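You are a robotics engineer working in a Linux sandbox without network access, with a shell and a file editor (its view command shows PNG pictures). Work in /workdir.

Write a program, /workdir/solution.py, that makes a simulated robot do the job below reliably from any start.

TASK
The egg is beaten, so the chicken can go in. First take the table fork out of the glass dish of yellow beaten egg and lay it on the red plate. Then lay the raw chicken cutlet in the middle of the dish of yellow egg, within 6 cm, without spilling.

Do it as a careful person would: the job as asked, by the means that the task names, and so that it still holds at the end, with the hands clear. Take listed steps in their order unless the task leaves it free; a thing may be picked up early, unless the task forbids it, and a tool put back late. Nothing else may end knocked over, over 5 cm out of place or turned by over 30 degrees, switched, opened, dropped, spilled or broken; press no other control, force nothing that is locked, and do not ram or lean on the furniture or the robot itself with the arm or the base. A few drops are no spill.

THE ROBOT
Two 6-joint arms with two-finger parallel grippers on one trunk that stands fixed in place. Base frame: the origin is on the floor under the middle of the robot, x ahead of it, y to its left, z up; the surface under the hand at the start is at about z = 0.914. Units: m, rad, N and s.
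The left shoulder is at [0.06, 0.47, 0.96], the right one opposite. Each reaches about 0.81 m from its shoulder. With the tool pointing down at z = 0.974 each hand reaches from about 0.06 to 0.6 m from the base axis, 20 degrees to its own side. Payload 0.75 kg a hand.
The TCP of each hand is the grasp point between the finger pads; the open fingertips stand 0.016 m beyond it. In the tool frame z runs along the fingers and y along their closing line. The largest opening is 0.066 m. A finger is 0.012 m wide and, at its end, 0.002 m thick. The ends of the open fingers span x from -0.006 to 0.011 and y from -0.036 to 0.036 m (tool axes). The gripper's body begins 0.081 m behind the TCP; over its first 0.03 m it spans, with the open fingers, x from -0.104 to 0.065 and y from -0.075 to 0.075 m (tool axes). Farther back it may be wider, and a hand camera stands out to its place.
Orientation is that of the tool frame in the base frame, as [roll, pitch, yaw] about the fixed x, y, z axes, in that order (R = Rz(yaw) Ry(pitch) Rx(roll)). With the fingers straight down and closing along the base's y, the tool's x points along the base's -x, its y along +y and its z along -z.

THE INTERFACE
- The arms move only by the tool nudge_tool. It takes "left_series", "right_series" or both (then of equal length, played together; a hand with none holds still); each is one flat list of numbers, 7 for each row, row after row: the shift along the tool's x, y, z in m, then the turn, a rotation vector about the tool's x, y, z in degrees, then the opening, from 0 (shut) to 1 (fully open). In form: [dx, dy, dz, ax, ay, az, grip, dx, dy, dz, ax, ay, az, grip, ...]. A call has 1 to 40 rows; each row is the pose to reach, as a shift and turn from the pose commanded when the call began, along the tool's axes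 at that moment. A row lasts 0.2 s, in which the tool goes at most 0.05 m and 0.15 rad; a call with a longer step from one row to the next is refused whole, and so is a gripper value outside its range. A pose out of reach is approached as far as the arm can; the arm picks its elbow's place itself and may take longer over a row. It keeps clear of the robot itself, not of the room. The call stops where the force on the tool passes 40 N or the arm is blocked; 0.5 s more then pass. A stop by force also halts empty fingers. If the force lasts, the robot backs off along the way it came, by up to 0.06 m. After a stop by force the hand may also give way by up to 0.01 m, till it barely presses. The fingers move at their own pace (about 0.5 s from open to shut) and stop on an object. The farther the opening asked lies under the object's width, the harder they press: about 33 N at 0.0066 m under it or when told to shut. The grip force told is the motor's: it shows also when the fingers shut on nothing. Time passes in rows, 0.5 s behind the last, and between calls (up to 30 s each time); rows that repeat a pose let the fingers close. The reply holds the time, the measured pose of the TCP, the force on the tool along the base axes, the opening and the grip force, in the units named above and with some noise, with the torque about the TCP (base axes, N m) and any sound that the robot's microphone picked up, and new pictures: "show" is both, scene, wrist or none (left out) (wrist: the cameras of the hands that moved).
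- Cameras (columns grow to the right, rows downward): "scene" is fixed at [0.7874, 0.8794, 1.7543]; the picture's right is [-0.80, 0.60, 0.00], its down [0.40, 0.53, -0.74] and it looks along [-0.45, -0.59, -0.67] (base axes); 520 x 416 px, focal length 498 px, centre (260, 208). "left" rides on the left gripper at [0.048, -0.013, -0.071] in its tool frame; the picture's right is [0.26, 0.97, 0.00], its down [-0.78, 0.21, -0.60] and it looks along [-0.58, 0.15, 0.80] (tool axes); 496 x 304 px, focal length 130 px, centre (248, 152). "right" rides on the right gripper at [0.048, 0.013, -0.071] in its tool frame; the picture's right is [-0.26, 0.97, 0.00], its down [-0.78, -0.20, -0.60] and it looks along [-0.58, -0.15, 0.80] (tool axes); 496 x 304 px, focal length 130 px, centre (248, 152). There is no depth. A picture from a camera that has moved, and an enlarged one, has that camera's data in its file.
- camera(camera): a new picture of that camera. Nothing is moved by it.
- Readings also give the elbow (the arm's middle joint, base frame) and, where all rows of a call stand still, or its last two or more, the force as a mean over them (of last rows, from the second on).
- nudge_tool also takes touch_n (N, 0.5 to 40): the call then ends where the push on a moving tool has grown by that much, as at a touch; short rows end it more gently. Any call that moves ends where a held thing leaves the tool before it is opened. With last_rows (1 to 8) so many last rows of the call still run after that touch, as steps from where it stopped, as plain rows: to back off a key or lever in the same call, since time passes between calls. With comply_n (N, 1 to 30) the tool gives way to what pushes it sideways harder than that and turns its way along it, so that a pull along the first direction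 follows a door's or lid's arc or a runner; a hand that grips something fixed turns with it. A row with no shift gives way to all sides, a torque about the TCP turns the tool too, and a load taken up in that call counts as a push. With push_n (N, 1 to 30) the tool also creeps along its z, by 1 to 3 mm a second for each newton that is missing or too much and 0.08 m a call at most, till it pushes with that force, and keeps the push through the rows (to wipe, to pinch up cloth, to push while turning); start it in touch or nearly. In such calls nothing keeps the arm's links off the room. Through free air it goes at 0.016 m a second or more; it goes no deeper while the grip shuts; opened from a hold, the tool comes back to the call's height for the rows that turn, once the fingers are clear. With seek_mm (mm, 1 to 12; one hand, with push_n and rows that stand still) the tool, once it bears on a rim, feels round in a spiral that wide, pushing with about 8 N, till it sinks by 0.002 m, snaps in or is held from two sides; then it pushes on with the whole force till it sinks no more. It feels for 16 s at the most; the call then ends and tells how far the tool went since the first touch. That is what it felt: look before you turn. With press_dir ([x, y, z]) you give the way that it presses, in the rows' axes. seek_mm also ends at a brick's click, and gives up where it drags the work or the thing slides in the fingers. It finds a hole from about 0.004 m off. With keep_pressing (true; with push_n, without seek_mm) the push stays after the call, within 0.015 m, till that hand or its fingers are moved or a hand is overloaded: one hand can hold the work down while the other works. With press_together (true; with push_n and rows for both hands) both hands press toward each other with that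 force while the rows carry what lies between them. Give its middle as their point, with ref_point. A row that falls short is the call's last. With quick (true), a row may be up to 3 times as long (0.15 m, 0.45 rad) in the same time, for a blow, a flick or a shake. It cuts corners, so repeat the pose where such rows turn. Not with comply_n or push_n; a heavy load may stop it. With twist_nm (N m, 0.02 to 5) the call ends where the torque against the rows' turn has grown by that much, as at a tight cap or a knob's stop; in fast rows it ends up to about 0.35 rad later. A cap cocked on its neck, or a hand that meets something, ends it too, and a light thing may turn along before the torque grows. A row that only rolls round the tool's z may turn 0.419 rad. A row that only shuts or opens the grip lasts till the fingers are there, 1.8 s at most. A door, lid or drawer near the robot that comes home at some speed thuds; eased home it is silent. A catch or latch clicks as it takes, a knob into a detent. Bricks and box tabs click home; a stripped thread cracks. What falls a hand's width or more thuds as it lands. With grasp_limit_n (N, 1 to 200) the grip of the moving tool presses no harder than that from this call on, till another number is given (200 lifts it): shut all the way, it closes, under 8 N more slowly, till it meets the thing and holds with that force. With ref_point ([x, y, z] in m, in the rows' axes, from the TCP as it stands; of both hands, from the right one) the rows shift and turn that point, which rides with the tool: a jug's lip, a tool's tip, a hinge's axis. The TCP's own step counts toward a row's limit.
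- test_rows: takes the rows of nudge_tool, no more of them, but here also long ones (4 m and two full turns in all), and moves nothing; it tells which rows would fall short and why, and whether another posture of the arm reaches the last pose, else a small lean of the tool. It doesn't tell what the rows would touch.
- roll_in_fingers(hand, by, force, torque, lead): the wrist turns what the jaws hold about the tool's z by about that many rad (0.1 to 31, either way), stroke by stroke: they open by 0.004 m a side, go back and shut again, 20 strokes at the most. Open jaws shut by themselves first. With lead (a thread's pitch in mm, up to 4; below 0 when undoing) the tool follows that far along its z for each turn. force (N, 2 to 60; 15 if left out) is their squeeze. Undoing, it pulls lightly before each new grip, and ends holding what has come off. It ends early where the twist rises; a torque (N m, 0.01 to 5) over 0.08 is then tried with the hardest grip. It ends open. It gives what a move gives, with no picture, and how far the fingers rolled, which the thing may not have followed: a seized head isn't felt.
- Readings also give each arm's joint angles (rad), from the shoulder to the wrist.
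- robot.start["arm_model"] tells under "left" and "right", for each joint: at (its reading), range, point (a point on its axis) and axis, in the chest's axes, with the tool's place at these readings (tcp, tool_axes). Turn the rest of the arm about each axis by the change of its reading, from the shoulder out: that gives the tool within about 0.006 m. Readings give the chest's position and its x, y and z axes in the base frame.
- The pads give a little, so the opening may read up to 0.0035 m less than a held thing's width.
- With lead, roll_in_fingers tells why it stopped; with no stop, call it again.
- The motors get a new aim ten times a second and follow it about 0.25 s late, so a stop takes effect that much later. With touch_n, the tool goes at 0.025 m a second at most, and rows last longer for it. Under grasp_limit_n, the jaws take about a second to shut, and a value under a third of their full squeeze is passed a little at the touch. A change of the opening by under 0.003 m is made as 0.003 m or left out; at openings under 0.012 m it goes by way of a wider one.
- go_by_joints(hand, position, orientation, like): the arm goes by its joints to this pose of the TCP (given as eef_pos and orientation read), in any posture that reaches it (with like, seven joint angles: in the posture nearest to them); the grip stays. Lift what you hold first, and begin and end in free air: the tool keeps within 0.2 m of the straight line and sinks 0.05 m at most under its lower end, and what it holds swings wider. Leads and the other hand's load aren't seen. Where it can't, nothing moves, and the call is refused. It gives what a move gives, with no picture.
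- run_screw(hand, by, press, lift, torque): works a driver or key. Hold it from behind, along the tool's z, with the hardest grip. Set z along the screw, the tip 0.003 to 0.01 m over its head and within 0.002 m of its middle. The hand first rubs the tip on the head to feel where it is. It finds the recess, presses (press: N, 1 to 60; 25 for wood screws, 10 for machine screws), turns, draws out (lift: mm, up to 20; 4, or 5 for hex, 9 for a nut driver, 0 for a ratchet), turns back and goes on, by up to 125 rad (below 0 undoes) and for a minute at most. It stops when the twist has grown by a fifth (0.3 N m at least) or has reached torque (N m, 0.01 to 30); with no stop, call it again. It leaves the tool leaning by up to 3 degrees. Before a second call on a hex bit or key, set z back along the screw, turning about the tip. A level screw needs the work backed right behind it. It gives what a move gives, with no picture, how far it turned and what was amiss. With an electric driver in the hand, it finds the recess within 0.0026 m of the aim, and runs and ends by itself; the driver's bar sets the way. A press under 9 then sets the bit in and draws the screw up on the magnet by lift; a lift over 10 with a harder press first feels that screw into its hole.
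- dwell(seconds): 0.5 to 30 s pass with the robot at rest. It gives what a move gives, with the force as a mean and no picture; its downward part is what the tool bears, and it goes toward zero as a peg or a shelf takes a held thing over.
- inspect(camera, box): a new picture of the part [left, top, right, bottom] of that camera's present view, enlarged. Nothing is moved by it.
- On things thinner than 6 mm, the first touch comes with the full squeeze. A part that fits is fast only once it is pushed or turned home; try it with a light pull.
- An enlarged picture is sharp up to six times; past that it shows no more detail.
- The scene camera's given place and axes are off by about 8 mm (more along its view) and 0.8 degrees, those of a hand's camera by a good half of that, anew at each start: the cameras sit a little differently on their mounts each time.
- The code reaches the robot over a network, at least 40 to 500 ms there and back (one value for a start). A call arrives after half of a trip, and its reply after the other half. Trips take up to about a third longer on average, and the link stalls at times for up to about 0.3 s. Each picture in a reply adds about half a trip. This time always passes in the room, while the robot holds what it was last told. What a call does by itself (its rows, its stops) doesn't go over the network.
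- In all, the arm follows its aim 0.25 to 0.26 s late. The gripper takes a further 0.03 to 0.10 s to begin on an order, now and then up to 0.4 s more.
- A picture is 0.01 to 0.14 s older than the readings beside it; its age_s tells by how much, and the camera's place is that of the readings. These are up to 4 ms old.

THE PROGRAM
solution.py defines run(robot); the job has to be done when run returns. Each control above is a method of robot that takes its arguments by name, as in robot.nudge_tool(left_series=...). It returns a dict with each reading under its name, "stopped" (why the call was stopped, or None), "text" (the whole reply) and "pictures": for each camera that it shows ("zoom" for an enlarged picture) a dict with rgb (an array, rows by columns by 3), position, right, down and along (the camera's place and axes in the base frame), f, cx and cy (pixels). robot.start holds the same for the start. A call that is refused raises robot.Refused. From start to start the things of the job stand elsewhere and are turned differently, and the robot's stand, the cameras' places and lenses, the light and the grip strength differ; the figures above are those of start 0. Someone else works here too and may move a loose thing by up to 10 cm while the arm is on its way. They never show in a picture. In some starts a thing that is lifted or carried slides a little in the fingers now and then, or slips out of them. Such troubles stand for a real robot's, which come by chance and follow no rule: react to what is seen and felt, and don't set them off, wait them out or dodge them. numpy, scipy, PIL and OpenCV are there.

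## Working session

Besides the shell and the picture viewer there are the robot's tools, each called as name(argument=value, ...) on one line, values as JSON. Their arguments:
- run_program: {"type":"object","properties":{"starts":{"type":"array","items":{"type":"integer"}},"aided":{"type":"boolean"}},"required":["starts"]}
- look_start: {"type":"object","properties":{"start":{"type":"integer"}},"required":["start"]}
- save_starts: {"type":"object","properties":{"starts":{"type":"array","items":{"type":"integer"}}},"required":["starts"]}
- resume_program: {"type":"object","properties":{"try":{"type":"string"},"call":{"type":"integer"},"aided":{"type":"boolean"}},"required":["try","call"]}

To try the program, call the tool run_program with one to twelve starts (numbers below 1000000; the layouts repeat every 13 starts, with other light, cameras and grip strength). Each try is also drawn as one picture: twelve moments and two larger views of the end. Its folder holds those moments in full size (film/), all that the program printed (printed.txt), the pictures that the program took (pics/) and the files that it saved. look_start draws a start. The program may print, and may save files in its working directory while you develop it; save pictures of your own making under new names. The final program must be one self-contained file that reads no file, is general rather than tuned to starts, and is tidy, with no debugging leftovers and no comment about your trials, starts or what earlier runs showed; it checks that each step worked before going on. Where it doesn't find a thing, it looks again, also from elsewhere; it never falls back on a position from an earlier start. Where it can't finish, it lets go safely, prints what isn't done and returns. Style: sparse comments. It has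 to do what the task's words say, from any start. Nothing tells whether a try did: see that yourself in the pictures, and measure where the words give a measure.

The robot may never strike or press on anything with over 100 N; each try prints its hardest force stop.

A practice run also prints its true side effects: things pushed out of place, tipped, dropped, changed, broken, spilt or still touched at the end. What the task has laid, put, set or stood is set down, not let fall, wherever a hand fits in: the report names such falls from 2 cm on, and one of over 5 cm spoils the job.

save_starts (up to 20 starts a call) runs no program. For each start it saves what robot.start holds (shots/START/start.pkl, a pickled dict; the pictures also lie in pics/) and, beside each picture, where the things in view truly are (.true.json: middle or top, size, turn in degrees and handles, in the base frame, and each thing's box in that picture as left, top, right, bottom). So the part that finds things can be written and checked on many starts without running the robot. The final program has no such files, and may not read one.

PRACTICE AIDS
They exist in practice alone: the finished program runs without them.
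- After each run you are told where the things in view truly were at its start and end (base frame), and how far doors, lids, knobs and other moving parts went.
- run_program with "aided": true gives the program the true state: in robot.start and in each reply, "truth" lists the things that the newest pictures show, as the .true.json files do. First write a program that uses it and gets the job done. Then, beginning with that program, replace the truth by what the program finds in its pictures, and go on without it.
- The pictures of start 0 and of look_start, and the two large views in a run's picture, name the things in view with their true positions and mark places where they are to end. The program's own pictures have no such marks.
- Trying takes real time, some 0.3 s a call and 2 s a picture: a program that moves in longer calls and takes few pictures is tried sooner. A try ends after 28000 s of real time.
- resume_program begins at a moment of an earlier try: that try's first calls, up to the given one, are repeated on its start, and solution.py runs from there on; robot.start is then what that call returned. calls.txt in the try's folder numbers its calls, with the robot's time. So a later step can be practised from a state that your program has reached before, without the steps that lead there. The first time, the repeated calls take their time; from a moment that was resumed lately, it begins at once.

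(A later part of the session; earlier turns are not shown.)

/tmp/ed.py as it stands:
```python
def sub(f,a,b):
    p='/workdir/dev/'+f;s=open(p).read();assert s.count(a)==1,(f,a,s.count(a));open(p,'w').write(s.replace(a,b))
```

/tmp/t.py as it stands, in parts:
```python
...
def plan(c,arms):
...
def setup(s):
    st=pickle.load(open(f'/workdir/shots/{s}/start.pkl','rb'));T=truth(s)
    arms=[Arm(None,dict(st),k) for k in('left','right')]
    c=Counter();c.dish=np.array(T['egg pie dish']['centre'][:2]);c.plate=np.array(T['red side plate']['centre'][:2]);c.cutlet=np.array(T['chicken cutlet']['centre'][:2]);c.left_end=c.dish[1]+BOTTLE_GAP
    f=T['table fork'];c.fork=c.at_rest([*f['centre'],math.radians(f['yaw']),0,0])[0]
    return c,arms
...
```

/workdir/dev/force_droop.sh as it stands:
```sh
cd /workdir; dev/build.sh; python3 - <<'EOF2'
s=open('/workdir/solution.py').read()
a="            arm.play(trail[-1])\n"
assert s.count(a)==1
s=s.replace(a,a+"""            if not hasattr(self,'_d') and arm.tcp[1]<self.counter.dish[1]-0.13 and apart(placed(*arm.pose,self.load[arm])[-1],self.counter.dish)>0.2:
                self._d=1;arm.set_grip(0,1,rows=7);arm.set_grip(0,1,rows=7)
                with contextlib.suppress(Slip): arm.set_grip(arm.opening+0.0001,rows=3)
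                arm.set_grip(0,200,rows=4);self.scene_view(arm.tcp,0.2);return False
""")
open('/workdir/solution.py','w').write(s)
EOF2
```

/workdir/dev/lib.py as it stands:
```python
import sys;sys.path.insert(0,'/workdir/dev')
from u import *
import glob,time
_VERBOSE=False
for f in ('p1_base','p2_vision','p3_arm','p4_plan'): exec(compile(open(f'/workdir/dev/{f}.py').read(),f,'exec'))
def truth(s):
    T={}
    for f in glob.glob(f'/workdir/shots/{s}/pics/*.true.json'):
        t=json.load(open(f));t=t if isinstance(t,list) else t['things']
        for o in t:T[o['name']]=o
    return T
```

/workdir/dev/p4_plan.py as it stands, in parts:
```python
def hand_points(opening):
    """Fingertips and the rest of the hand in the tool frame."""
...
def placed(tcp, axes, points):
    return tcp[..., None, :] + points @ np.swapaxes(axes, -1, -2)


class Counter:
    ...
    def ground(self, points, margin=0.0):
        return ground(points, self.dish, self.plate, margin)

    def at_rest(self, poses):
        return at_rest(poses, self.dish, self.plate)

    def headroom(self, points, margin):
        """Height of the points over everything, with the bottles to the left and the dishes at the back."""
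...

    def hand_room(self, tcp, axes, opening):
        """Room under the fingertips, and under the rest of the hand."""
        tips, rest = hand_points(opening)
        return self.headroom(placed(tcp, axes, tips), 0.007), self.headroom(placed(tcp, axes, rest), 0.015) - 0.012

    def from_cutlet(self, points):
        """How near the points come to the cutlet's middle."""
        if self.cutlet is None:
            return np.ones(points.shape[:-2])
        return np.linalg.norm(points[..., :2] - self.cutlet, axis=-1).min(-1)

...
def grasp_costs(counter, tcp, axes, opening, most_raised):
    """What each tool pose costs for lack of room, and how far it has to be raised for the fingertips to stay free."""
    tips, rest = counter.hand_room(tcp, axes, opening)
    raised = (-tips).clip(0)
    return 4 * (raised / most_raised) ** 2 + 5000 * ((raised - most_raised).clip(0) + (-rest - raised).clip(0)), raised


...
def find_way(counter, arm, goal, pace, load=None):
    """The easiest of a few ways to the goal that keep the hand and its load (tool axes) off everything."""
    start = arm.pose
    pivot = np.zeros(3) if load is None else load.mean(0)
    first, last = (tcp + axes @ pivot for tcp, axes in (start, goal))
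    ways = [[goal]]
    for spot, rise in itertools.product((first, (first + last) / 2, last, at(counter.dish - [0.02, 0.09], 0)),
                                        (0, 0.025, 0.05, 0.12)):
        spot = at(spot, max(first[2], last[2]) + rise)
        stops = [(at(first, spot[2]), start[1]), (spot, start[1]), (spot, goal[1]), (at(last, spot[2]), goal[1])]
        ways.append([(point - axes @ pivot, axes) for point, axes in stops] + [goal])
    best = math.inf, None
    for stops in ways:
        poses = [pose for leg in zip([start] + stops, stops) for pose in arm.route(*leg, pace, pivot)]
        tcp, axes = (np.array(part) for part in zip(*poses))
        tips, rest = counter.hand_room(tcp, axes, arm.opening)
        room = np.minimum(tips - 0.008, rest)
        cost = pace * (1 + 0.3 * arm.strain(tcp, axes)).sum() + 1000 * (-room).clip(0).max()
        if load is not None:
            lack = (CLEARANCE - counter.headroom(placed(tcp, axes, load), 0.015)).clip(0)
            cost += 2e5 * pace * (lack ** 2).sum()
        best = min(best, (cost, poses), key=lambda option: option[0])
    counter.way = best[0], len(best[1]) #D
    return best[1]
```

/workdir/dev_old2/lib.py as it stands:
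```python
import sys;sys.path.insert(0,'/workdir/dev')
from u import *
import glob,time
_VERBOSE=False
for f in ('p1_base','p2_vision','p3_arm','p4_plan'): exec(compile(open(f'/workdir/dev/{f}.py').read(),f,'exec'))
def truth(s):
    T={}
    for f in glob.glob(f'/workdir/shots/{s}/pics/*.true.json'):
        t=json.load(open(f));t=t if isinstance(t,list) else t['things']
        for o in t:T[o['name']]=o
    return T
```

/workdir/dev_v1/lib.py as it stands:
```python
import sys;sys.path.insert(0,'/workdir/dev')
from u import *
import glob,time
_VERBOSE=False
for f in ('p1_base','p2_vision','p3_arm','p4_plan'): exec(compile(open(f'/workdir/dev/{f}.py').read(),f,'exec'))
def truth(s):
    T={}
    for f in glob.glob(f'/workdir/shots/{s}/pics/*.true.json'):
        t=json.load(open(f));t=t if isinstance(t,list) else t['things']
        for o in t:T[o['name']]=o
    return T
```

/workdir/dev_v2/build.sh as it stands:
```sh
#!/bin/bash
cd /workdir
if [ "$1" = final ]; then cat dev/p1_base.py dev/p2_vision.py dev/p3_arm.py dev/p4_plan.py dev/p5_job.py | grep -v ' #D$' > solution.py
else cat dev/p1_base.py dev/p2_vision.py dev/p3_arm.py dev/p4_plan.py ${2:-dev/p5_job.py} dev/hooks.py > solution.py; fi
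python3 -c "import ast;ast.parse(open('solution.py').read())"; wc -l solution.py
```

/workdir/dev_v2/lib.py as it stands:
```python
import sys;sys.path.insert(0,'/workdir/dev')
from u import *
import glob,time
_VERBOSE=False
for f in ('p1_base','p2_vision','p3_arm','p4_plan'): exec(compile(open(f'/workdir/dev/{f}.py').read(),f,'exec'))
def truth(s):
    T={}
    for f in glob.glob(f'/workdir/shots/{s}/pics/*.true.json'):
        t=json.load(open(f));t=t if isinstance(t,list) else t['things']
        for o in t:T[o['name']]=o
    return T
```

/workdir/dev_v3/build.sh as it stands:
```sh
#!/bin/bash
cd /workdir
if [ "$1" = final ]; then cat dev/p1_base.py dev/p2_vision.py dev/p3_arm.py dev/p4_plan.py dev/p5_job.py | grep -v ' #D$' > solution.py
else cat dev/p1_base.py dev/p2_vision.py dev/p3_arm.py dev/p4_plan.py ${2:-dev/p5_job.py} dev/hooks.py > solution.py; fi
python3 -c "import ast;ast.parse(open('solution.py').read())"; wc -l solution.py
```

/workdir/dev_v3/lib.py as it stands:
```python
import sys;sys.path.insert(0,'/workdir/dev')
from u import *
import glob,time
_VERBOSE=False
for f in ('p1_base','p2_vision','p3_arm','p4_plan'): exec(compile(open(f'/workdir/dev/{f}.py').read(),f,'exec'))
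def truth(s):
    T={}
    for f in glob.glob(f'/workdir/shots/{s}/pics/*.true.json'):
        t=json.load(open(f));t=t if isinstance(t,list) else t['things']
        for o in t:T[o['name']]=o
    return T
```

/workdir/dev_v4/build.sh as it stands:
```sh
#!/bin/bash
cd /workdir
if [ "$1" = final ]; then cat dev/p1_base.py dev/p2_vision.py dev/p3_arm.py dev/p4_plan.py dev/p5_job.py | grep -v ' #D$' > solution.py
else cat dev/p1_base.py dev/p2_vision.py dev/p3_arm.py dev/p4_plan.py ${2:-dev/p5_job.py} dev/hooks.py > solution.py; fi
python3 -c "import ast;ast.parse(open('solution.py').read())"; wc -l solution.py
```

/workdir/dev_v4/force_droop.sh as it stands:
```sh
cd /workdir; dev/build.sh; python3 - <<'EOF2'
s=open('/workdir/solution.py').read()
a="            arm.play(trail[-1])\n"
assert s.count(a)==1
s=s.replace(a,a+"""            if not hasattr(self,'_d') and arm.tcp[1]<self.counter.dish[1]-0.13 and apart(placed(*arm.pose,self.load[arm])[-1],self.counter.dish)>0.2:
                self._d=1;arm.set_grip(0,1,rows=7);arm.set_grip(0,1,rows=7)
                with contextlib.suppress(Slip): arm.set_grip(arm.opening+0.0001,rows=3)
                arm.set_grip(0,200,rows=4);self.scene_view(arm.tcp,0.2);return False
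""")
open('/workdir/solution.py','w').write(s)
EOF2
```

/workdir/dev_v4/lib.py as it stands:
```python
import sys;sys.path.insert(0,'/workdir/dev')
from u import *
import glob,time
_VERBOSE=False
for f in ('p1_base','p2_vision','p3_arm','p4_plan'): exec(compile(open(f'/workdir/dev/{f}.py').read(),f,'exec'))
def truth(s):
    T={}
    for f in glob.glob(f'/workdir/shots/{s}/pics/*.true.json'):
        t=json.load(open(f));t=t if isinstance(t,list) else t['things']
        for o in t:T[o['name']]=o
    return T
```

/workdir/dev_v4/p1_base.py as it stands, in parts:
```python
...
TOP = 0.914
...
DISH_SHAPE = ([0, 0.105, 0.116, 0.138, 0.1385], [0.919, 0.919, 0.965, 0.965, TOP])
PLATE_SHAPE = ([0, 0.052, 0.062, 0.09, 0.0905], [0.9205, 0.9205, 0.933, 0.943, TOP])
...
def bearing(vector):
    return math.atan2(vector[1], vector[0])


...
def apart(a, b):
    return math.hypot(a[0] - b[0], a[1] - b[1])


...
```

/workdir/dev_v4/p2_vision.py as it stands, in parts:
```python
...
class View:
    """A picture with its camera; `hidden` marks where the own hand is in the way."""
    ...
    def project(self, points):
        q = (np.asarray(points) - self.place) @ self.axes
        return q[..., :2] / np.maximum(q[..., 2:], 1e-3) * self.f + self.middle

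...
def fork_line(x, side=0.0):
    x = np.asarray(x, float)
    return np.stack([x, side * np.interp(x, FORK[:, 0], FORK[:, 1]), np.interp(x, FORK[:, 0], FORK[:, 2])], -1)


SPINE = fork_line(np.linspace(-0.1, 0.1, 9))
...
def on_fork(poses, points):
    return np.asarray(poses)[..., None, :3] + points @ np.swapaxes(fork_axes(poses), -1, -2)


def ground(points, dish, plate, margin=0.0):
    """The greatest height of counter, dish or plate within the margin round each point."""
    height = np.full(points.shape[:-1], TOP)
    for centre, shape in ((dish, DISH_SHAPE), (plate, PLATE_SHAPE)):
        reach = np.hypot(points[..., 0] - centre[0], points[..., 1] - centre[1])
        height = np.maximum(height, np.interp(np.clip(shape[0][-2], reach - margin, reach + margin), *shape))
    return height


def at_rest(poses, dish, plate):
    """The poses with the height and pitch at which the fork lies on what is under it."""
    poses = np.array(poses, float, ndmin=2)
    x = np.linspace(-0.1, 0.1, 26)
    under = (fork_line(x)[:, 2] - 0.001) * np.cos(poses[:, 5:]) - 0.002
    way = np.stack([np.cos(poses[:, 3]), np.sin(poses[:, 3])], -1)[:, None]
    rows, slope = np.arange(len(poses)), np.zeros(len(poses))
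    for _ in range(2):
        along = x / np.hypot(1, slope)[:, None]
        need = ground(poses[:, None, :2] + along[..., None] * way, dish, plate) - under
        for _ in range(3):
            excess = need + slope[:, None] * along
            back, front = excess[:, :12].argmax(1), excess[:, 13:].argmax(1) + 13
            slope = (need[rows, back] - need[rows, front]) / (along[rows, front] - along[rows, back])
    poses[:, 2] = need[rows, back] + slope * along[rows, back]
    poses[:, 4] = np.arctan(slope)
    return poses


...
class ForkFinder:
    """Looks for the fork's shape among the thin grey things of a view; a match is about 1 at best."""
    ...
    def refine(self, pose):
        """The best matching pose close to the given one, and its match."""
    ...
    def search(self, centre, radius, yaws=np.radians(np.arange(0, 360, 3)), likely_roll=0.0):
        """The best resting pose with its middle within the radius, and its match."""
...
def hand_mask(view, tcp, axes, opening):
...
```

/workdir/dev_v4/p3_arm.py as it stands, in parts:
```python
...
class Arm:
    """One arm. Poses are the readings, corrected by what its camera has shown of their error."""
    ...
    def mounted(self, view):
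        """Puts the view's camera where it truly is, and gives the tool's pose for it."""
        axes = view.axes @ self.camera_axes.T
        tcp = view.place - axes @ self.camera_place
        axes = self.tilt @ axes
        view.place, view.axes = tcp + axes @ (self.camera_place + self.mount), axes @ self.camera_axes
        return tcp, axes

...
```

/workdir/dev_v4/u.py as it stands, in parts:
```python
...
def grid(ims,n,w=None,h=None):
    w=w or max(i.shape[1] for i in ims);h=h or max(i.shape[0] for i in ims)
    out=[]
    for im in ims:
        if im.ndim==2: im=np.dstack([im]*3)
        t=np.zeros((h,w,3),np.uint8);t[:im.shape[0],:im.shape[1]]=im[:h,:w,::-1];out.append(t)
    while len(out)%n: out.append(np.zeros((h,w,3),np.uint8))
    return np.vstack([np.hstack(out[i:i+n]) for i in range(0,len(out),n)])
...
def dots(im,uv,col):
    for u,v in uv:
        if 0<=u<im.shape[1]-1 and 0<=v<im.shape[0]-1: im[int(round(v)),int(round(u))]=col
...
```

View /workdir/view/a.png

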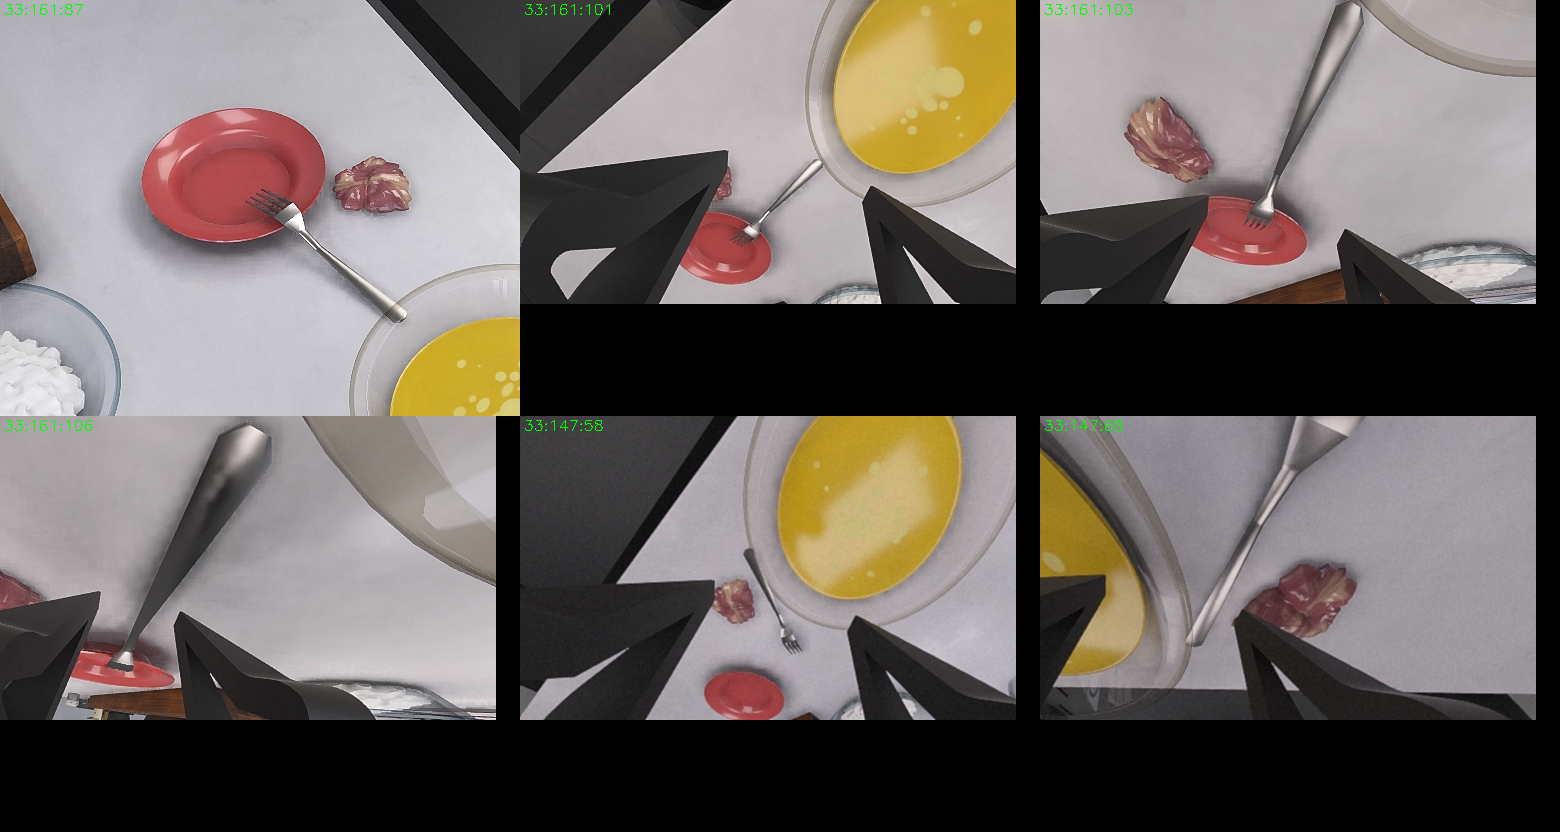

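```bash
cd /workdir && cat dev/bench.py; cat dev/u.py
```

```text
exec(open('/workdir/dev/lib.py').read())
from multiprocessing import Pool
cv2.setNumThreads(1)
def mkview(b):
    v=View(dict(rgb=b['rgb'],position=b['place'],right=b['axes'][:,0],down=b['axes'][:,1],along=b['axes'][:,2],f=b['f'],cx=b['middle'][0]+.5,cy=b['middle'][1]+.5));v.hidden=b['hidden'].astype(np.float32);return v
def true_pose(f):
    t=math.radians(f['tilt']);up=t>1.57
    return np.array([*f['centre'],math.radians(f['yaw']),(t-math.pi) if up else t,math.pi*up])
def align(b,v):
    # put the view in the true frame with the disc nearest to the fork
    tp=true_pose(b['fork'])
    for c,col,disc in sorted([(b['dish'],v.yellow,EGG),(b['plate'],v.red,PLATE)],key=lambda t:apart(t[0],tp)):
        v.pivot=v.place if b['tcp'] is None else b['tcp']
        sl=np.array([.001,.001,.01] if b['tcp'] is None else [.02,.02,.002])
        fit=fit_disc(v,col,c,disc,sl)
        if fit is None:
            r=spot_disc(v,col,disc);fit=None if r is None else fit_disc(v,col,r,disc,sl)
        if fit is not None:
            v.place=v.place+at(c-fit[0],0);return True
    return False
def draw(v,pose,im,col):
    x=np.linspace(-.101,.1,40)
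    for side in(-1,1): dots(im,v.project(on_fork(pose,fork_line(x,side))),col)
def one(b):
    v=mkview(b);ok=align(b,v);tp=true_pose(b['fork']);t0=time.time()
    vis=v.sees(on_fork(tp,fork_line(np.linspace(-.1,.1,11)))).mean()
    if b['kind']=='sight_fork' and vis>.3:
        F=ForkFinder(v,b['dish'],b['plate'],on_fork(tp,fork_line(np.linspace(-.1,.1,9))));pose,m=F.search(tp+[.004,-.005,0,0,0,0],0.03,tp[3]+np.arange(-0.3,0.3,0.04))
    else:
        c=v.on_plane([v.rgb.shape[1]/2,v.rgb.shape[0]/2],.95)
        if vis>.5 and apart(c,tp)>.12: c=tp[:3]+[.03,.04,0]
        F=ForkFinder(v,b['dish'],b['plate'],ring(c,.05,.95,4));pose,m=F.search(c,0.135)
    e=(on_fork(pose,fork_line([-.08,.06]))-on_fork(tp,fork_line([-.08,.06])))*1000
    good=np.abs(e).max()<15
    im=v.rgb.copy();draw(v,pose,im,(0,255,0) if good else (255,0,255));cv2.putText(im,f"{b['id']} {m:.2f}",(3,14),0,.5,(0,255,0),1)
    return f"{b['id']:10} {b['cam']:5} {b['kind'][:5]} al{int(ok)} vis {vis:.1f} m {m:.2f} {'OK ' if good else 'BAD'} roll {pose[5]:.1f}/{tp[5]:.1f} z {tp[2]:.3f} up {max([x for p,x in F.fits if p[5]>1.5]+[0]):.2f} at-true {F.refine(tp)[1]:.2f} "+(f"e {e[0].round()} {e[1].round()}" if good else '')+f" {time.time()-t0:.1f}s",im
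SKIP='10:3:28 10:3:29 10:3:34 10:3:35 10:3:63 10:3:71 10:3:73 10:3:76 10:3:78 10:3:83 10:3:88 10:3:93 10:4:26 10:1:73 10:1:75 10:1:77 10:1:98 10:1:156'.split()
if __name__=='__main__':
    B=[b for f in sorted(glob.glob('/workdir/bench/*.pkl')) for b in pickle.load(open(f,'rb'))]
    if len(sys.argv)>1: B=[b for b in B if any(b['id']==a or (a.endswith(':') and b['id'].startswith(a)) for a in sys.argv[1:])]
    else: B=[b for b in B if b['id'] not in SKIP]
    with Pool(2) as p: R=p.map(one,B,1)
    for t,_ in R: print(t)
    pickle.dump({b['id']:r[1] for b,r in zip(B,R)},open('/tmp/bench_ims.pkl','wb'))
    if len(B)<=12: cv2.imwrite('/workdir/view/a.png',grid([r[1] for r in R],3))
import numpy as np, cv2, pickle, json
from scipy.spatial.transform import Rotation as Ro
from scipy.optimize import least_squares
np.set_printoptions(precision=4,suppress=True,linewidth=200)
def grid(ims,n,w=None,h=None):
    w=w or max(i.shape[1] for i in ims);h=h or max(i.shape[0] for i in ims)
    out=[]
    for im in ims:
        if im.ndim==2: im=np.dstack([im]*3)
        t=np.zeros((h,w,3),np.uint8);t[:im.shape[0],:im.shape[1]]=im[:h,:w,::-1];out.append(t)
    while len(out)%n: out.append(np.zeros((h,w,3),np.uint8))
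    return np.vstack([np.hstack(out[i:i+n]) for i in range(0,len(out),n)])
class Cam:
    def __init__(s,c):
        s.p=np.array(c['position'],float);s.R=np.array([c['right'],c['down'],c['along']]).T;s.f=c['f'];s.c=np.array([c['cx'],c['cy']]);s.rgb=c['rgb']
    def moved(s,x):
        import copy;o=copy.copy(s);o.p=s.p+x[:3];o.R=Ro.from_rotvec(x[3:6]).as_matrix()@s.R;return o
    def proj(s,P):
        q=(np.asarray(P)-s.p)@s.R;return q[...,:2]/q[...,2:]*s.f+s.c-0.5
    def ray(s,uv):
        q=(np.asarray(uv,float)+0.5-s.c)/s.f;q=np.concatenate([q,np.ones(q.shape[:-1]+(1,))],-1);return q@s.R.T
    def onz(s,uv,z):
        r=s.ray(uv);return s.p+r*((z-s.p[2])/r[...,2:])
def circ(c,r,z,n=180):
    a=np.linspace(0,2*np.pi,n,endpoint=False);return np.stack([c[0]+r*np.cos(a),c[1]+r*np.sin(a),np.full(n,z)],1)
def dots(im,uv,col):
    for u,v in uv:
        if 0<=u<im.shape[1]-1 and 0<=v<im.shape[0]-1: im[int(round(v)),int(round(u))]=col
from scipy.ndimage import map_coordinates
def yellow(rgb):
    f=rgb.astype(np.float32)+4;return (np.minimum(f[...,0],f[...,1]*1.15)-f[...,2])/f.max(-1)
def red(rgb):
    f=rgb.astype(np.float32)+4;return (f[...,0]-np.maximum(f[...,1],f[...,2]))/f.max(-1)
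def edges(F,uv,n,w,thr,valid=None):
    t=np.arange(-w,w+.01,.5)
    P=uv[:,None]+t[None,:,None]*n[:,None]
    ins=((P>=1)&(P<np.array(F.shape[::-1])-2)).all(-1)
    v=map_coordinates(F,[P[...,1],P[...,0]],order=1,mode='nearest')
    g=np.zeros_like(v);g[:,2:-2]=v[:,:-4]-v[:,4:]
    g[~ins]=0
    k=g.argmax(1).clip(1,len(t)-2);i=np.arange(len(uv))
    a,b,c=g[i,k-1],g[i,k],g[i,k+1]
    d=t[k]+.25*(a-c)/np.minimum(a-2*b+c,-1e-6)
    ok=b>thr
    Q=uv+d[:,None]*n
    if valid is not None:
        for o in (-4,0,4):
            q=Q+o*n;ok&=map_coordinates(valid.astype(np.uint8),[q[:,1],q[:,0]],order=0,mode='constant')>0
    return Q,ok
def cn(cam,c,r,z,n=180):
    uv=cam.proj(circ(c,r,z,n));t=np.roll(uv,-1,0)-np.roll(uv,1,0);nn=np.stack([t[:,1],-t[:,0]],1);nn/=np.linalg.norm(nn,axis=1)[:,None]
    o=cam.proj(circ(c,r*1.01,z,n))-uv;return uv,nn*np.sign((o*nn).sum(1))[:,None]
def scatter(x,y,title,w=260,h=200,c=None):
    im=np.full((h,w,3),255,np.uint8);mx=np.abs(x).max()*1.1;my=np.abs(y).max()*1.1
    cv2.line(im,(w//2,0),(w//2,h),(200,200,200));cv2.line(im,(0,h//2),(w,h//2),(200,200,200));cv2.rectangle(im,(0,0),(w-1,h-1),(0,0,0))
    for i,(a,b) in enumerate(zip(x,y)):
        t=i/len(x) if c is None else c[i]
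        cv2.circle(im,(int(w/2+a/mx*w/2),int(h/2-b/my*h/2)),2,(int(255*t),0,int(255*(1-t))),-1)
    cv2.putText(im,f'{title} x{mx:.3f} y{my:.2f}',(3,12),0,.4,(0,0,0));return im
```

```bash
cd /workdir && export OMP_NUM_THREADS=1 OPENBLAS_NUM_THREADS=1 && cat > dev/replay.py <<'EOF'
exec(open('/workdir/dev/lib.py').read())
def get(run,st,n):
    L=pickle.load(open(f'/workdir/runs/{run:03d}_start{st}/log.pkl','rb'))
    start=pickle.load(open(f'/workdir/shots/{st%13 if st%13!=8 else 8}/start.pkl','rb'))
    rd={};pic=None;info=None;tr=None
    for k,name,a,d in L:
        if k>n: break
        if name=='dbg':
            if k==n: info=a if info is None or not a['text'].startswith(('TROUBLE',)) else info
            continue
        rd.update(d)
        if d.get('truth'):
            t=d['truth']
            for o in (t if isinstance(t,list) else t['things']):
                if o['name']=='table fork': tr=o
        if k==n: pic=d['pictures']['zoom'];cam=a['camera']
    v=View(pic)
    if cam=='scene': v.place=v.place+info['shift']
    else:
        arm=Arm(None,dict(start),cam);arm.tilt,arm.mount=info['arms'][cam=='right']
        tcp,axes=arm.mounted(v);v.hidden=hand_mask(v,tcp,axes,rd[cam+'_opening']);v.pivot=tcp
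    t=math.radians(tr['tilt']);up=t>1.57
    return v,info,np.array([*tr['centre'],math.radians(tr['yaw']),(t-math.pi) if up else t,math.pi*up])
def draw(v,pose,im,col):
    x=np.linspace(-.101,.1,60)
    for side in(-1,1): dots(im,v.project(on_fork(pose,fork_line(x,side))),col)
if __name__=='__main__':
    ims=[]
    for s in sys.argv[1:]:
        v,I,tp=get(*map(int,s.split(':')));im=v.rgb.copy()
        for dish,col in((I['dish'],(255,0,255)),(I['dish']+5,(0,255,0))):
            F=ForkFinder(v,I['dish'],I['plate'],on_fork(tp,SPINE));F.dish=dish
            p,m=F.search(tp,0.04,tp[3]+np.arange(-.3,.3,.04));draw(v,p,im,col)
            print(s,p,round(m,2),'true',tp,round(F.refine(tp*[1,1,1,1,-1,1])[1],2))
        ims.append(im)
    cv2.imwrite('/workdir/view/a.png',grid(ims,3))
EOF
python3 dev/replay.py 33:161:87 33:161:101 33:161:103 33:161:89 33:147:58 33:147:68
```

```text
33:161:87 [ 0.5074  0.0671  0.9541 -1.4871  0.2009 -0.09  ] 0.4 true [ 0.493   0.058   0.932  -1.309   0.1222  0.    ] 0.23
33:161:87 [ 0.4987  0.0662  0.9326 -1.3463 -0.1067  0.0201] 0.27 true [ 0.493   0.058   0.932  -1.309   0.1222  0.    ] 0.23
33:161:101 [ 0.4867  0.0664  0.9548 -1.1459  0.2     0.0512] 0.36 true [ 0.493   0.058   0.932  -1.309   0.1222  0.    ] 0.15
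33:161:101 [ 0.497   0.0624  0.9323 -1.2588 -0.0977  0.0689] 0.17 true [ 0.493   0.058   0.932  -1.309   0.1222  0.    ] 0.15
33:161:103 [ 0.4851  0.0677  0.9564 -1.1888  0.1757  0.0749] 0.48 true [ 0.493   0.058   0.932  -1.309   0.1222  0.    ] 0.21
33:161:103 [ 0.4873  0.0692  0.9335 -1.2178 -0.1048  0.0492] 0.25 true [ 0.493   0.058   0.932  -1.309   0.1222  0.    ] 0.21
33:161:89 [ 0.4971  0.0703  0.9549 -1.3179  0.1987 -0.061 ] 0.5 true [ 0.493   0.058   0.932  -1.309   0.1222  0.    ] 0.42
33:161:89 [ 0.494   0.064   0.9299 -1.254  -0.097  -0.0095] 0.42 true [ 0.493   0.058   0.932  -1.309   0.1222  0.    ] 0.42
33:147:58 [ 0.4188  0.0473  0.9217 -0.2396 -0.0003  0.0171] 0.33 true [ 0.41    0.043   0.922  -0.2967  0.0175  0.    ] 0.33
33:147:58 [ 0.4189  0.0473  0.9216 -0.2407  0.0007 -0.0051] 0.33 true [ 0.41    0.043   0.922  -0.2967  0.0175  0.    ] 0.33
33:147:68 [ 0.4084  0.0621  0.9576 -0.3562  0.3536 -0.1074] 0.16 true [ 0.41    0.043   0.922  -0.2967  0.0175  0.    ] 0.02
33:147:68 [ 0.451   0.0365  0.9217 -0.2656 -0.0085  0.0033] 0.13 true [ 0.41    0.043   0.922  -0.2967  0.0175  0.    ] 0.02
```

View /workdir/view/a.png

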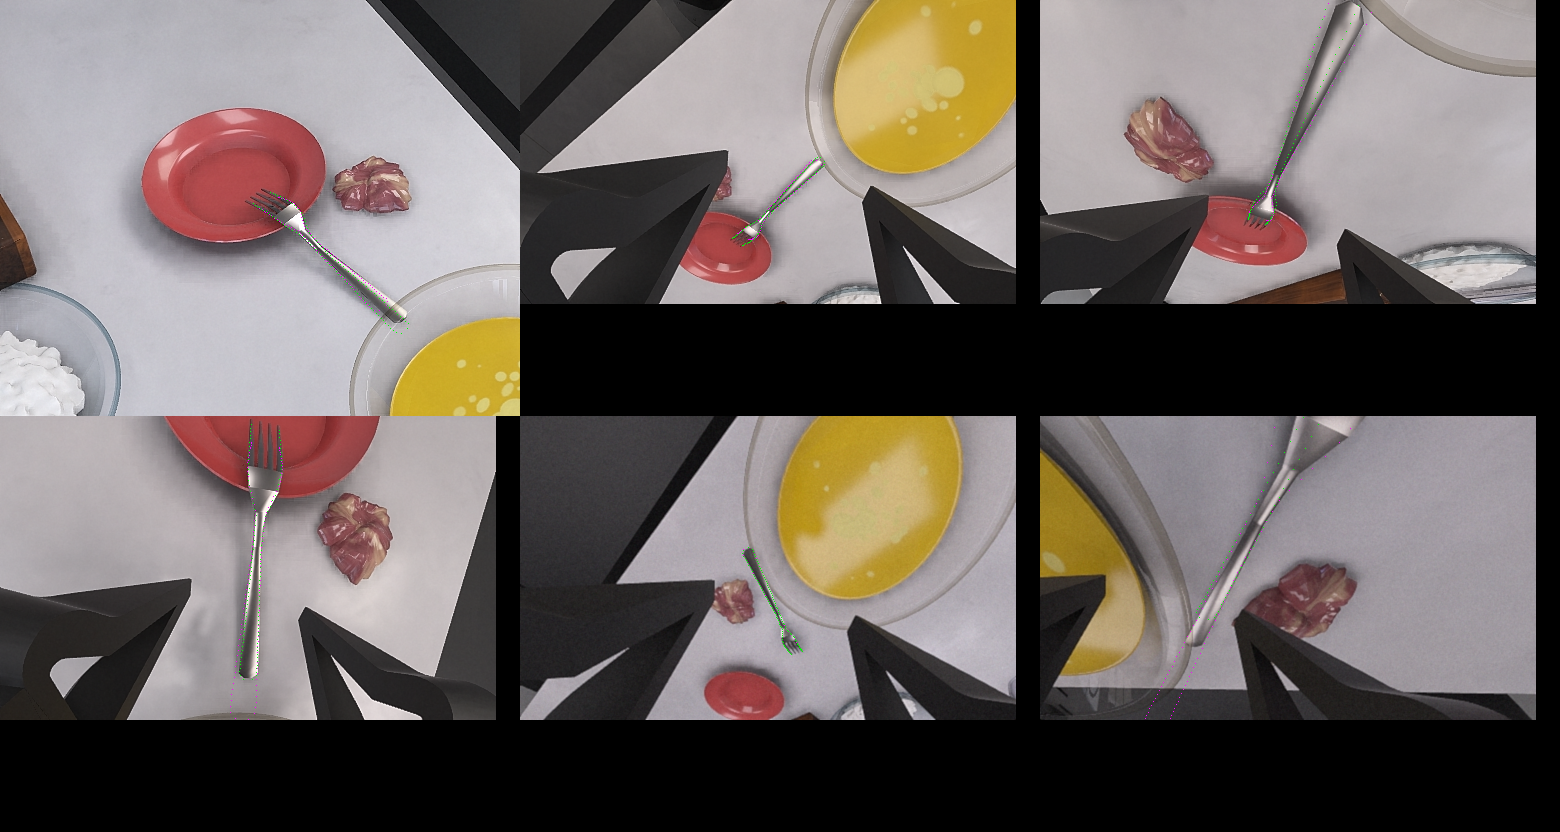

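```bash
cd /workdir && export OMP_NUM_THREADS=1 OPENBLAS_NUM_THREADS=1 && python3 /tmp/t.py > /tmp/before.txt; python3 - <<'EOF'
exec(open('/tmp/ed.py').read())
sub('p2_vision.py','''    """The poses with the height and pitch at which the fork lies on what is under it."""
''','''    """The poses with the height and pitch at which the fork lies; outside the dish it passes under the rim."""
''')
sub('p2_vision.py','''    rows, slope = np.arange(len(poses)), np.zeros(len(poses))
''','''    rows, slope = np.arange(len(poses)), np.zeros(len(poses))
    outside = np.linalg.norm(poses[:, None, :2] - dish, axis=-1) > DISH_SHAPE[0][-1] + 0.012
''')
sub('p2_vision.py','''        need = ground(poses[:, None, :2] + along[..., None] * way, dish, plate) - under
''','''        points = poses[:, None, :2] + along[..., None] * way
        need = np.maximum(surface(points, plate, PLATE_SHAPE), ~outside * surface(points, dish, DISH_SHAPE)) - under
''')
sub('p2_vision.py','''def ground(points, dish, plate, margin=0.0):
    """The greatest height of counter, dish or plate within the margin round each point."""
    height = np.full(points.shape[:-1], TOP)
    for centre, shape in ((dish, DISH_SHAPE), (plate, PLATE_SHAPE)):
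        reach = np.hypot(points[..., 0] - centre[0], points[..., 1] - centre[1])
        height = np.maximum(height, np.interp(np.clip(shape[0][-2], reach - margin, reach + margin), *shape))
    return height
''','''def surface(points, centre, shape, margin=0.0):
    """The greatest height of a round thing, or of the counter beside it, within the margin round each point."""
    reach = np.hypot(points[..., 0] - centre[0], points[..., 1] - centre[1])
    return np.interp(np.clip(shape[0][-2], reach - margin, reach + margin), *shape)
''')
sub('p4_plan.py','''        return ground(points, self.dish, self.plate, margin)
''','''        return np.maximum(surface(points, self.dish, DISH_SHAPE, margin),
                          surface(points, self.plate, PLATE_SHAPE, margin))
''')
sub('p4_plan.py','''    def hand_room(self, tcp, axes, opening):
        """Room under the fingertips, and under the rest of the hand."""
        tips, rest = hand_points(opening)
        return self.headroom(placed(tcp, axes, tips), 0.007), self.headroom(placed(tcp, axes, rest), 0.015) - 0.012
''','''    def hand_room(self, tcp, axes, opening):
        """Room under the fingertips, and under the rest of the hand with an easy and with a tight margin."""
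        tips, rest = (placed(tcp, axes, points) for points in hand_points(opening))
        return self.headroom(tips, 0.007), self.headroom(rest, 0.015) - 0.012, self.headroom(rest, 0.003) - 0.002
''')
sub('p4_plan.py','''    tips, rest = counter.hand_room(tcp, axes, opening)
    raised = (-tips).clip(0)
    return 4 * (raised / most_raised) ** 2 + 5000 * ((raised - most_raised).clip(0) + (-rest - raised).clip(0)), raised
''','''    tips, easy, tight = counter.hand_room(tcp, axes, opening)
    raised = (-tips).clip(0)
    lack = (raised - most_raised).clip(0) + (-easy - raised).clip(0, 0.005) + (-tight - raised).clip(0)
    return 4 * (raised / most_raised) ** 2 + 5000 * lack, raised
''')
sub('p4_plan.py',"        tips, rest = counter.hand_room(tcp, axes, arm.opening)\n","        tips, rest, _ = counter.hand_room(tcp, axes, arm.opening)\n")
EOF
grep -n "ground(" dev/p*.py | grep -v "counter.ground\|self.ground"; python3 /tmp/t.py > /tmp/after.txt; diff <(sed 's/ [0-9.]*s//g' /tmp/before.txt) <(sed 's/ [0-9.]*s//g' /tmp/after.txt) && echo same
cat > /tmp/t2.py <<'EOF'
import runpy
G=runpy.run_path('/tmp/t.py');globals().update(G)
rng=np.random.default_rng(1)
bad=0;N=0
for s in (0,1,2,3,4,5,6,7,9,10,11,12):
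    for k in range(6):
        c,arms=setup(s)
        t=rng.uniform(.3,.85);p=c.dish+(c.plate-c.dish)*t+rng.normal(size=2)*.025
        yaw=bearing(c.plate-c.dish)+rng.normal()*.7
        c.fork=c.at_rest([*p,0,yaw,0,math.pi*(rng.random()<.2)])[0]
        f=c.fork.copy();pts=on_fork(f,SPINE)
        if apart(f,c.dish)>.15 and np.linalg.norm(pts[:,:2]-c.dish,axis=1).min()<.12: continue
        tot,out=plan(c,arms);N+=1;bad+=tot>40
        if tot>15: print(s,f.round(2),f'rd {apart(f,c.dish):.3f} rp {apart(f,c.plate):.3f} cut {c.from_cutlet(pts):.3f}',out[:60])
print(N,bad)
EOF
python3 /tmp/t2.py
```

```text
dev/p4_plan.py:24:    def ground(self, points, margin=0.0):
same
4 [ 0.51 -0.05  0.92 -2.9   0.    0.  ] rd 0.296 rp 0.101 cut 0.094  | r 116.1 s -0.065 z 9 b -20 f0 st 86.8 roll -2.6 -> [ 0.5 
5 [ 0.48  0.03  0.93 -0.22 -0.11  0.  ] rd 0.276 rp 0.111 cut 0.044  | l 23.0 s -0.021 z 0 b 15 f0 st 0.6 roll -0.8 -> [0.38 0.2
10 [ 0.59  0.05  0.94 -1.8  -0.26  3.14] rd 0.313 rp 0.130 cut 0.168  | l 124.9 s 0.004 z 7 b 20 f1 st 117.2 roll -1.9 -> [0.37 0
61 2
```

```bash
cd /workdir && bash dev/force_droop.sh
```

```text
1377 solution.py
```

run_program(starts=[147,161,156,158,165,167], aided=true)

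```text
start 147: the program ran to its end; ended at 402 s after 227 calls; force stops 0; side effects: none; picture: runs/034_start147/film.png
truly, at the start (base frame, m): table fork middle [0.303, 0.27, 0.963], turned -10.0 degrees; red side plate middle [0.53, -0.151, 0.928], turned 95.0 degrees; chicken cutlet middle [0.357, 0.0, 0.921]; egg pie dish middle [0.378, 0.213, 0.94], turned 23.0 degrees; oil squeeze bottle middle [0.336, 0.602, 1.0], turned -80.0 degrees; nozzle cap middle [0.395, 0.61, 1.041], turned -80.0 degrees
truly, at the end (base frame, m): table fork middle [0.517, -0.136, 0.937], turned -51.0 degrees; red side plate middle [0.53, -0.151, 0.928], turned 95.0 degrees; chicken cutlet middle [0.383, 0.208, 0.926]; egg pie dish middle [0.383, 0.211, 0.94], turned 29.0 degrees; oil squeeze bottle middle [0.336, 0.602, 1.0], turned -80.0 degrees; nozzle cap middle [0.395, 0.61, 1.041], turned -80.0 degrees; olive oil bottle middle [0.354, 0.676, 1.015], turned -90.0 degrees; vinegar squeeze bottle middle [0.395, 0.61, 0.972], turned -80.0 degrees; cayenne jar lid middle [0.56, 0.566, 1.014], turned -38.0 degrees; cayenne pepper jar middle [0.56, 0.566, 0.966], turned -38.0 degrees
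truly, parts that move: utensil unit top drawer slides from 0 (shut) to 460 (open) mm: 0 at the start, 0 to 0 on the way, 0 at the end; dish cupboard left door turns from 0 (shut) to 105 (open) degrees: 0 at the start, 0 to 0 on the way, 0 at the end
Looking again: the fork is not between the fingers
Looking again: no hand can take the fork and reach the plate
Looking again: no hand can take the fork and reach the plate
Looking again: the fork is not between the fingers
Looking again: the fork is not between the fingers
Looking again: the fork is not between the fingers
Looking again: the fork is not between the fingers

start 161: the program ran to its end; ended at 265 s after 175 calls; force stops 0; side effects: none; picture: runs/034_start161/film.png
truly, at the start (base frame, m): table fork middle [0.524, 0.251, 0.963], turned 175.0 degrees; red side plate middle [0.523, -0.074, 0.928], turned -127.0 degrees; chicken cutlet middle [0.407, 0.0, 0.921]; egg pie dish middle [0.444, 0.301, 0.94], turned -151.0 degrees; nozzle cap middle [0.386, 0.602, 1.096], turned -80.0 degrees; oil squeeze bottle middle [0.386, 0.602, 1.0], turned -80.0 degrees; nozzle cap middle [0.445, 0.61, 1.041], turned -80.0 degrees
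truly, at the end (base frame, m): table fork middle [0.523, -0.046, 0.948], turned -81.0 degrees; red side plate middle [0.523, -0.074, 0.928], turned -127.0 degrees; chicken cutlet middle [0.451, 0.297, 0.926]; egg pie dish middle [0.449, 0.296, 0.94], turned -151.0 degrees; nozzle cap middle [0.386, 0.602, 1.096], turned -80.0 degrees; oil squeeze bottle middle [0.386, 0.602, 1.0], turned -80.0 degrees; lid middle [0.404, 0.676, 1.109], turned -90.0 degrees; nozzle cap middle [0.445, 0.61, 1.041], turned -80.0 degrees; olive oil bottle middle [0.404, 0.676, 1.015], turned -90.0 degrees; vinegar squeeze bottle middle [0.445, 0.61, 0.972], turned -80.0 degrees; cayenne jar lid middle [0.609, 0.566, 1.014], turned -38.0 degrees
truly, parts that move: utensil unit top drawer slides from 0 (shut) to 460 (open) mm: 0 at the start, 0 to 0 on the way, 0 at the end
Looking again: the fork is not between the fingers

start 156: the program ran to its end; ended at 627 s after 314 calls; force stops 0; side effects: none; picture: runs/034_start156/film.png
truly, at the start (base frame, m): table fork middle [0.438, 0.202, 0.963], turned 165.0 degrees; red side plate middle [0.49, -0.17, 0.928], turned -107.0 degrees; chicken cutlet middle [0.357, -0.05, 0.921]; egg pie dish middle [0.367, 0.265, 0.94], turned -161.0 degrees; lid middle [0.354, 0.626, 1.109], turned -90.0 degrees; nozzle cap middle [0.336, 0.552, 1.096], turned -80.0 degrees; olive oil bottle middle [0.354, 0.626, 1.015], turned -90.0 degrees; oil squeeze bottle middle [0.336, 0.552, 1.0], turned -80.0 degrees; nozzle cap middle [0.395, 0.56, 1.041], turned -80.0 degrees; vinegar squeeze bottle middle [0.395, 0.56, 0.972], turned -80.0 degrees; cayenne jar lid middle [0.559, 0.516, 1.014], turned -38.0 degrees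; cayenne pepper jar middle [0.559, 0.516, 0.966], turned -38.0 degrees
truly, at the end (base frame, m): table fork middle [0.503, -0.143, 0.944], turned -115.0 degrees; red side plate middle [0.485, -0.183, 0.928], turned -104.0 degrees; chicken cutlet middle [0.37, 0.26, 0.926]; egg pie dish middle [0.37, 0.265, 0.94], turned -166.0 degrees; nozzle cap middle [0.336, 0.552, 1.096], turned -80.0 degrees; lid middle [0.354, 0.626, 1.109], turned -90.0 degrees; oil squeeze bottle middle [0.336, 0.552, 1.0], turned -80.0 degrees; nozzle cap middle [0.395, 0.56, 1.041], turned -80.0 degrees; olive oil bottle middle [0.354, 0.626, 1.015], turned -90.0 degrees; vinegar squeeze bottle middle [0.395, 0.56, 0.972], turned -80.0 degrees; cayenne jar lid middle [0.559, 0.516, 1.014], turned -38.0 degrees; cayenne pepper jar middle [0.559, 0.516, 0.966], turned -38.0 degrees
truly, parts that move: utensil unit top drawer slides from 0 (shut) to 460 (open) mm: 0 at the start, 0 to 0 on the way, 0 at the end
Looking again: the fork is not between the fingers
Looking again: the fork is not between the fingers
Looking again: the fork is not between the fingers
Looking again: the fork is not between the fingers
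Looking again: the fork is not between the fingers
Looking again: the fork is not between the fingers
Looking again: the fork is not between the fingers
Looking again: the fork is not between the fingers
Looking again: the fork is not between the fingers
Looking again: the fork is not between the fingers
Looking again: the fork is not between the fingers
Not done: the cutlet is not known to lie in the middle of the egg.

start 158: the program ran to its end; ended at 2013 s after 774 calls; force stops 0; side effects: none; picture: runs/034_start158/film.png
truly, at the start (base frame, m): table fork middle [0.399, 0.265, 0.963], turned 146.0 degrees; red side plate middle [0.496, -0.026, 0.928], turned -143.0 degrees; chicken cutlet middle [0.357, 0.05, 0.921]; egg pie dish middle [0.353, 0.347, 0.94], turned -180.0 degrees; nozzle cap middle [0.336, 0.652, 1.096], turned -80.0 degrees; nozzle cap middle [0.395, 0.66, 1.041], turned -80.0 degrees; oil squeeze bottle middle [0.336, 0.652, 1.0], turned -80.0 degrees; cayenne jar lid middle [0.559, 0.616, 1.014], turned -38.0 degrees; vinegar squeeze bottle middle [0.395, 0.66, 0.972], turned -80.0 degrees; cayenne pepper jar middle [0.559, 0.616, 0.966], turned -38.0 degrees; lid middle [0.354, 0.726, 1.109], turned -90.0 degrees; olive oil bottle middle [0.354, 0.726, 1.015], turned -90.0 degrees
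truly, at the end (base frame, m): table fork middle [0.479, -0.005, 0.943], turned -80.0 degrees; red side plate middle [0.499, -0.046, 0.928], turned -140.0 degrees; chicken cutlet middle [0.357, 0.05, 0.921]; egg pie dish middle [0.353, 0.347, 0.94], turned 180.0 degrees; nozzle cap middle [0.336, 0.652, 1.096], turned -80.0 degrees; oil squeeze bottle middle [0.336, 0.652, 1.0], turned -80.0 degrees; nozzle cap middle [0.395, 0.66, 1.041], turned -80.0 degrees; lid middle [0.354, 0.726, 1.109], turned -90.0 degrees; vinegar squeeze bottle middle [0.395, 0.66, 0.972], turned -80.0 degrees; olive oil bottle middle [0.354, 0.726, 1.015], turned -90.0 degrees; cayenne jar lid middle [0.559, 0.616, 1.014], turned -38.0 degrees; cayenne pepper jar middle [0.559, 0.616, 0.966], turned -38.0 degrees
truly, parts that move: kitchen tongs arm turns from 0 (shut) to 7 (open) degrees: -0 at the start, -0 to -0 on the way, -0 at the end
Looking again: the fork does not show where it was
Looking again: the fork was not found
Looking again: the fork was not found
Looking again: the fork was not found
Looking again: the fork was not found
Looking again: the fork was not found
Looking again: the fork was not found
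Looking again: the fork was not found
Looking again: the fork was not found
Looking again: the fork was not found
Looking again: the fork was not found
Looking again: the fork was not found
Looking again: the fork was not found
Not done: the fork is not known to lie on the red plate.
Not done: the cutlet is not known to lie in the middle of the egg.

start 165: the program ran to its end; ended at 287 s after 139 calls; force stops 0; side effects: none; picture: runs/034_start165/film.png
truly, at the start (base frame, m): table fork middle [0.304, 0.172, 0.963], turned 48.0 degrees; red side plate middle [0.496, -0.171, 0.928], turned 92.0 degrees; chicken cutlet middle [0.357, -0.05, 0.921]; egg pie dish middle [0.392, 0.206, 0.94], turned 82.0 degrees
truly, at the end (base frame, m): table fork middle [0.479, -0.172, 0.938], turned 21.0 degrees; red side plate middle [0.496, -0.171, 0.928], turned 92.0 degrees; chicken cutlet middle [0.395, 0.205, 0.926]; egg pie dish middle [0.392, 0.206, 0.94], turned 82.0 degrees; oil squeeze bottle middle [0.336, 0.552, 1.0], turned -80.0 degrees; olive oil bottle middle [0.354, 0.626, 1.015], turned -90.0 degrees; vinegar squeeze bottle middle [0.395, 0.56, 0.972], turned -80.0 degrees; cayenne jar lid middle [0.559, 0.516, 1.014], turned -38.0 degrees; cayenne pepper jar middle [0.559, 0.516, 0.966], turned -38.0 degrees
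truly, parts that move: dish cupboard left door turns from 0 (shut) to 105 (open) degrees: 0 at the start, 0 to 0 on the way, 0 at the end; utensil unit top drawer slides from 0 (shut) to 460 (open) mm: 0 at the start, 0 to 0 on the way, 0 at the end
Looking again: the fork is not between the fingers
Looking again: the right arm stopped in row 1 (right hand): the held thing left the tool; the commanded pose is now the measured one

start 167: the program ran to its end; ended at 404 s after 214 calls; force stops 0; side effects: none; picture: runs/034_start167/film.png
truly, at the start (base frame, m): table fork middle [0.495, 0.185, 0.963], turned -173.0 degrees; red side plate middle [0.503, -0.162, 0.928], turned 11.0 degrees; chicken cutlet middle [0.357, -0.05, 0.921]; egg pie dish middle [0.406, 0.217, 0.94], turned -139.0 degrees; nozzle cap middle [0.336, 0.552, 1.096], turned -80.0 degrees; oil squeeze bottle middle [0.336, 0.552, 1.0], turned -80.0 degrees; nozzle cap middle [0.395, 0.56, 1.041], turned -80.0 degrees; vinegar squeeze bottle middle [0.395, 0.56, 0.972], turned -80.0 degrees; cayenne jar lid middle [0.559, 0.516, 1.014], turned -38.0 degrees; lid middle [0.354, 0.626, 1.109], turned -90.0 degrees
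truly, at the end (base frame, m): table fork middle [0.505, -0.151, 0.949], turned -67.0 degrees; red side plate middle [0.503, -0.162, 0.928], turned 11.0 degrees; chicken cutlet middle [0.414, 0.208, 0.926]; egg pie dish middle [0.415, 0.208, 0.94], turned -136.0 degrees; nozzle cap middle [0.336, 0.552, 1.096], turned -80.0 degrees; lid middle [0.354, 0.626, 1.109], turned -90.0 degrees; oil squeeze bottle middle [0.336, 0.552, 1.0], turned -80.0 degrees; nozzle cap middle [0.395, 0.56, 1.041], turned -80.0 degrees; olive oil bottle middle [0.354, 0.626, 1.015], turned -90.0 degrees; vinegar squeeze bottle middle [0.395, 0.56, 0.972], turned -80.0 degrees; cayenne jar lid middle [0.559, 0.516, 1.014], turned -38.0 degrees; cayenne pepper jar middle [0.559, 0.516, 0.966], turned -38.0 degrees
truly, parts that move: utensil unit top drawer slides from 0 (shut) to 460 (open) mm: 0 at the start, 0 to 0 on the way, 0 at the end
Looking again: the left arm stopped in row 3 (left hand): the held thing left the tool; the commanded pose is now the measured one
Looking again: the fork is not between the fingers
```

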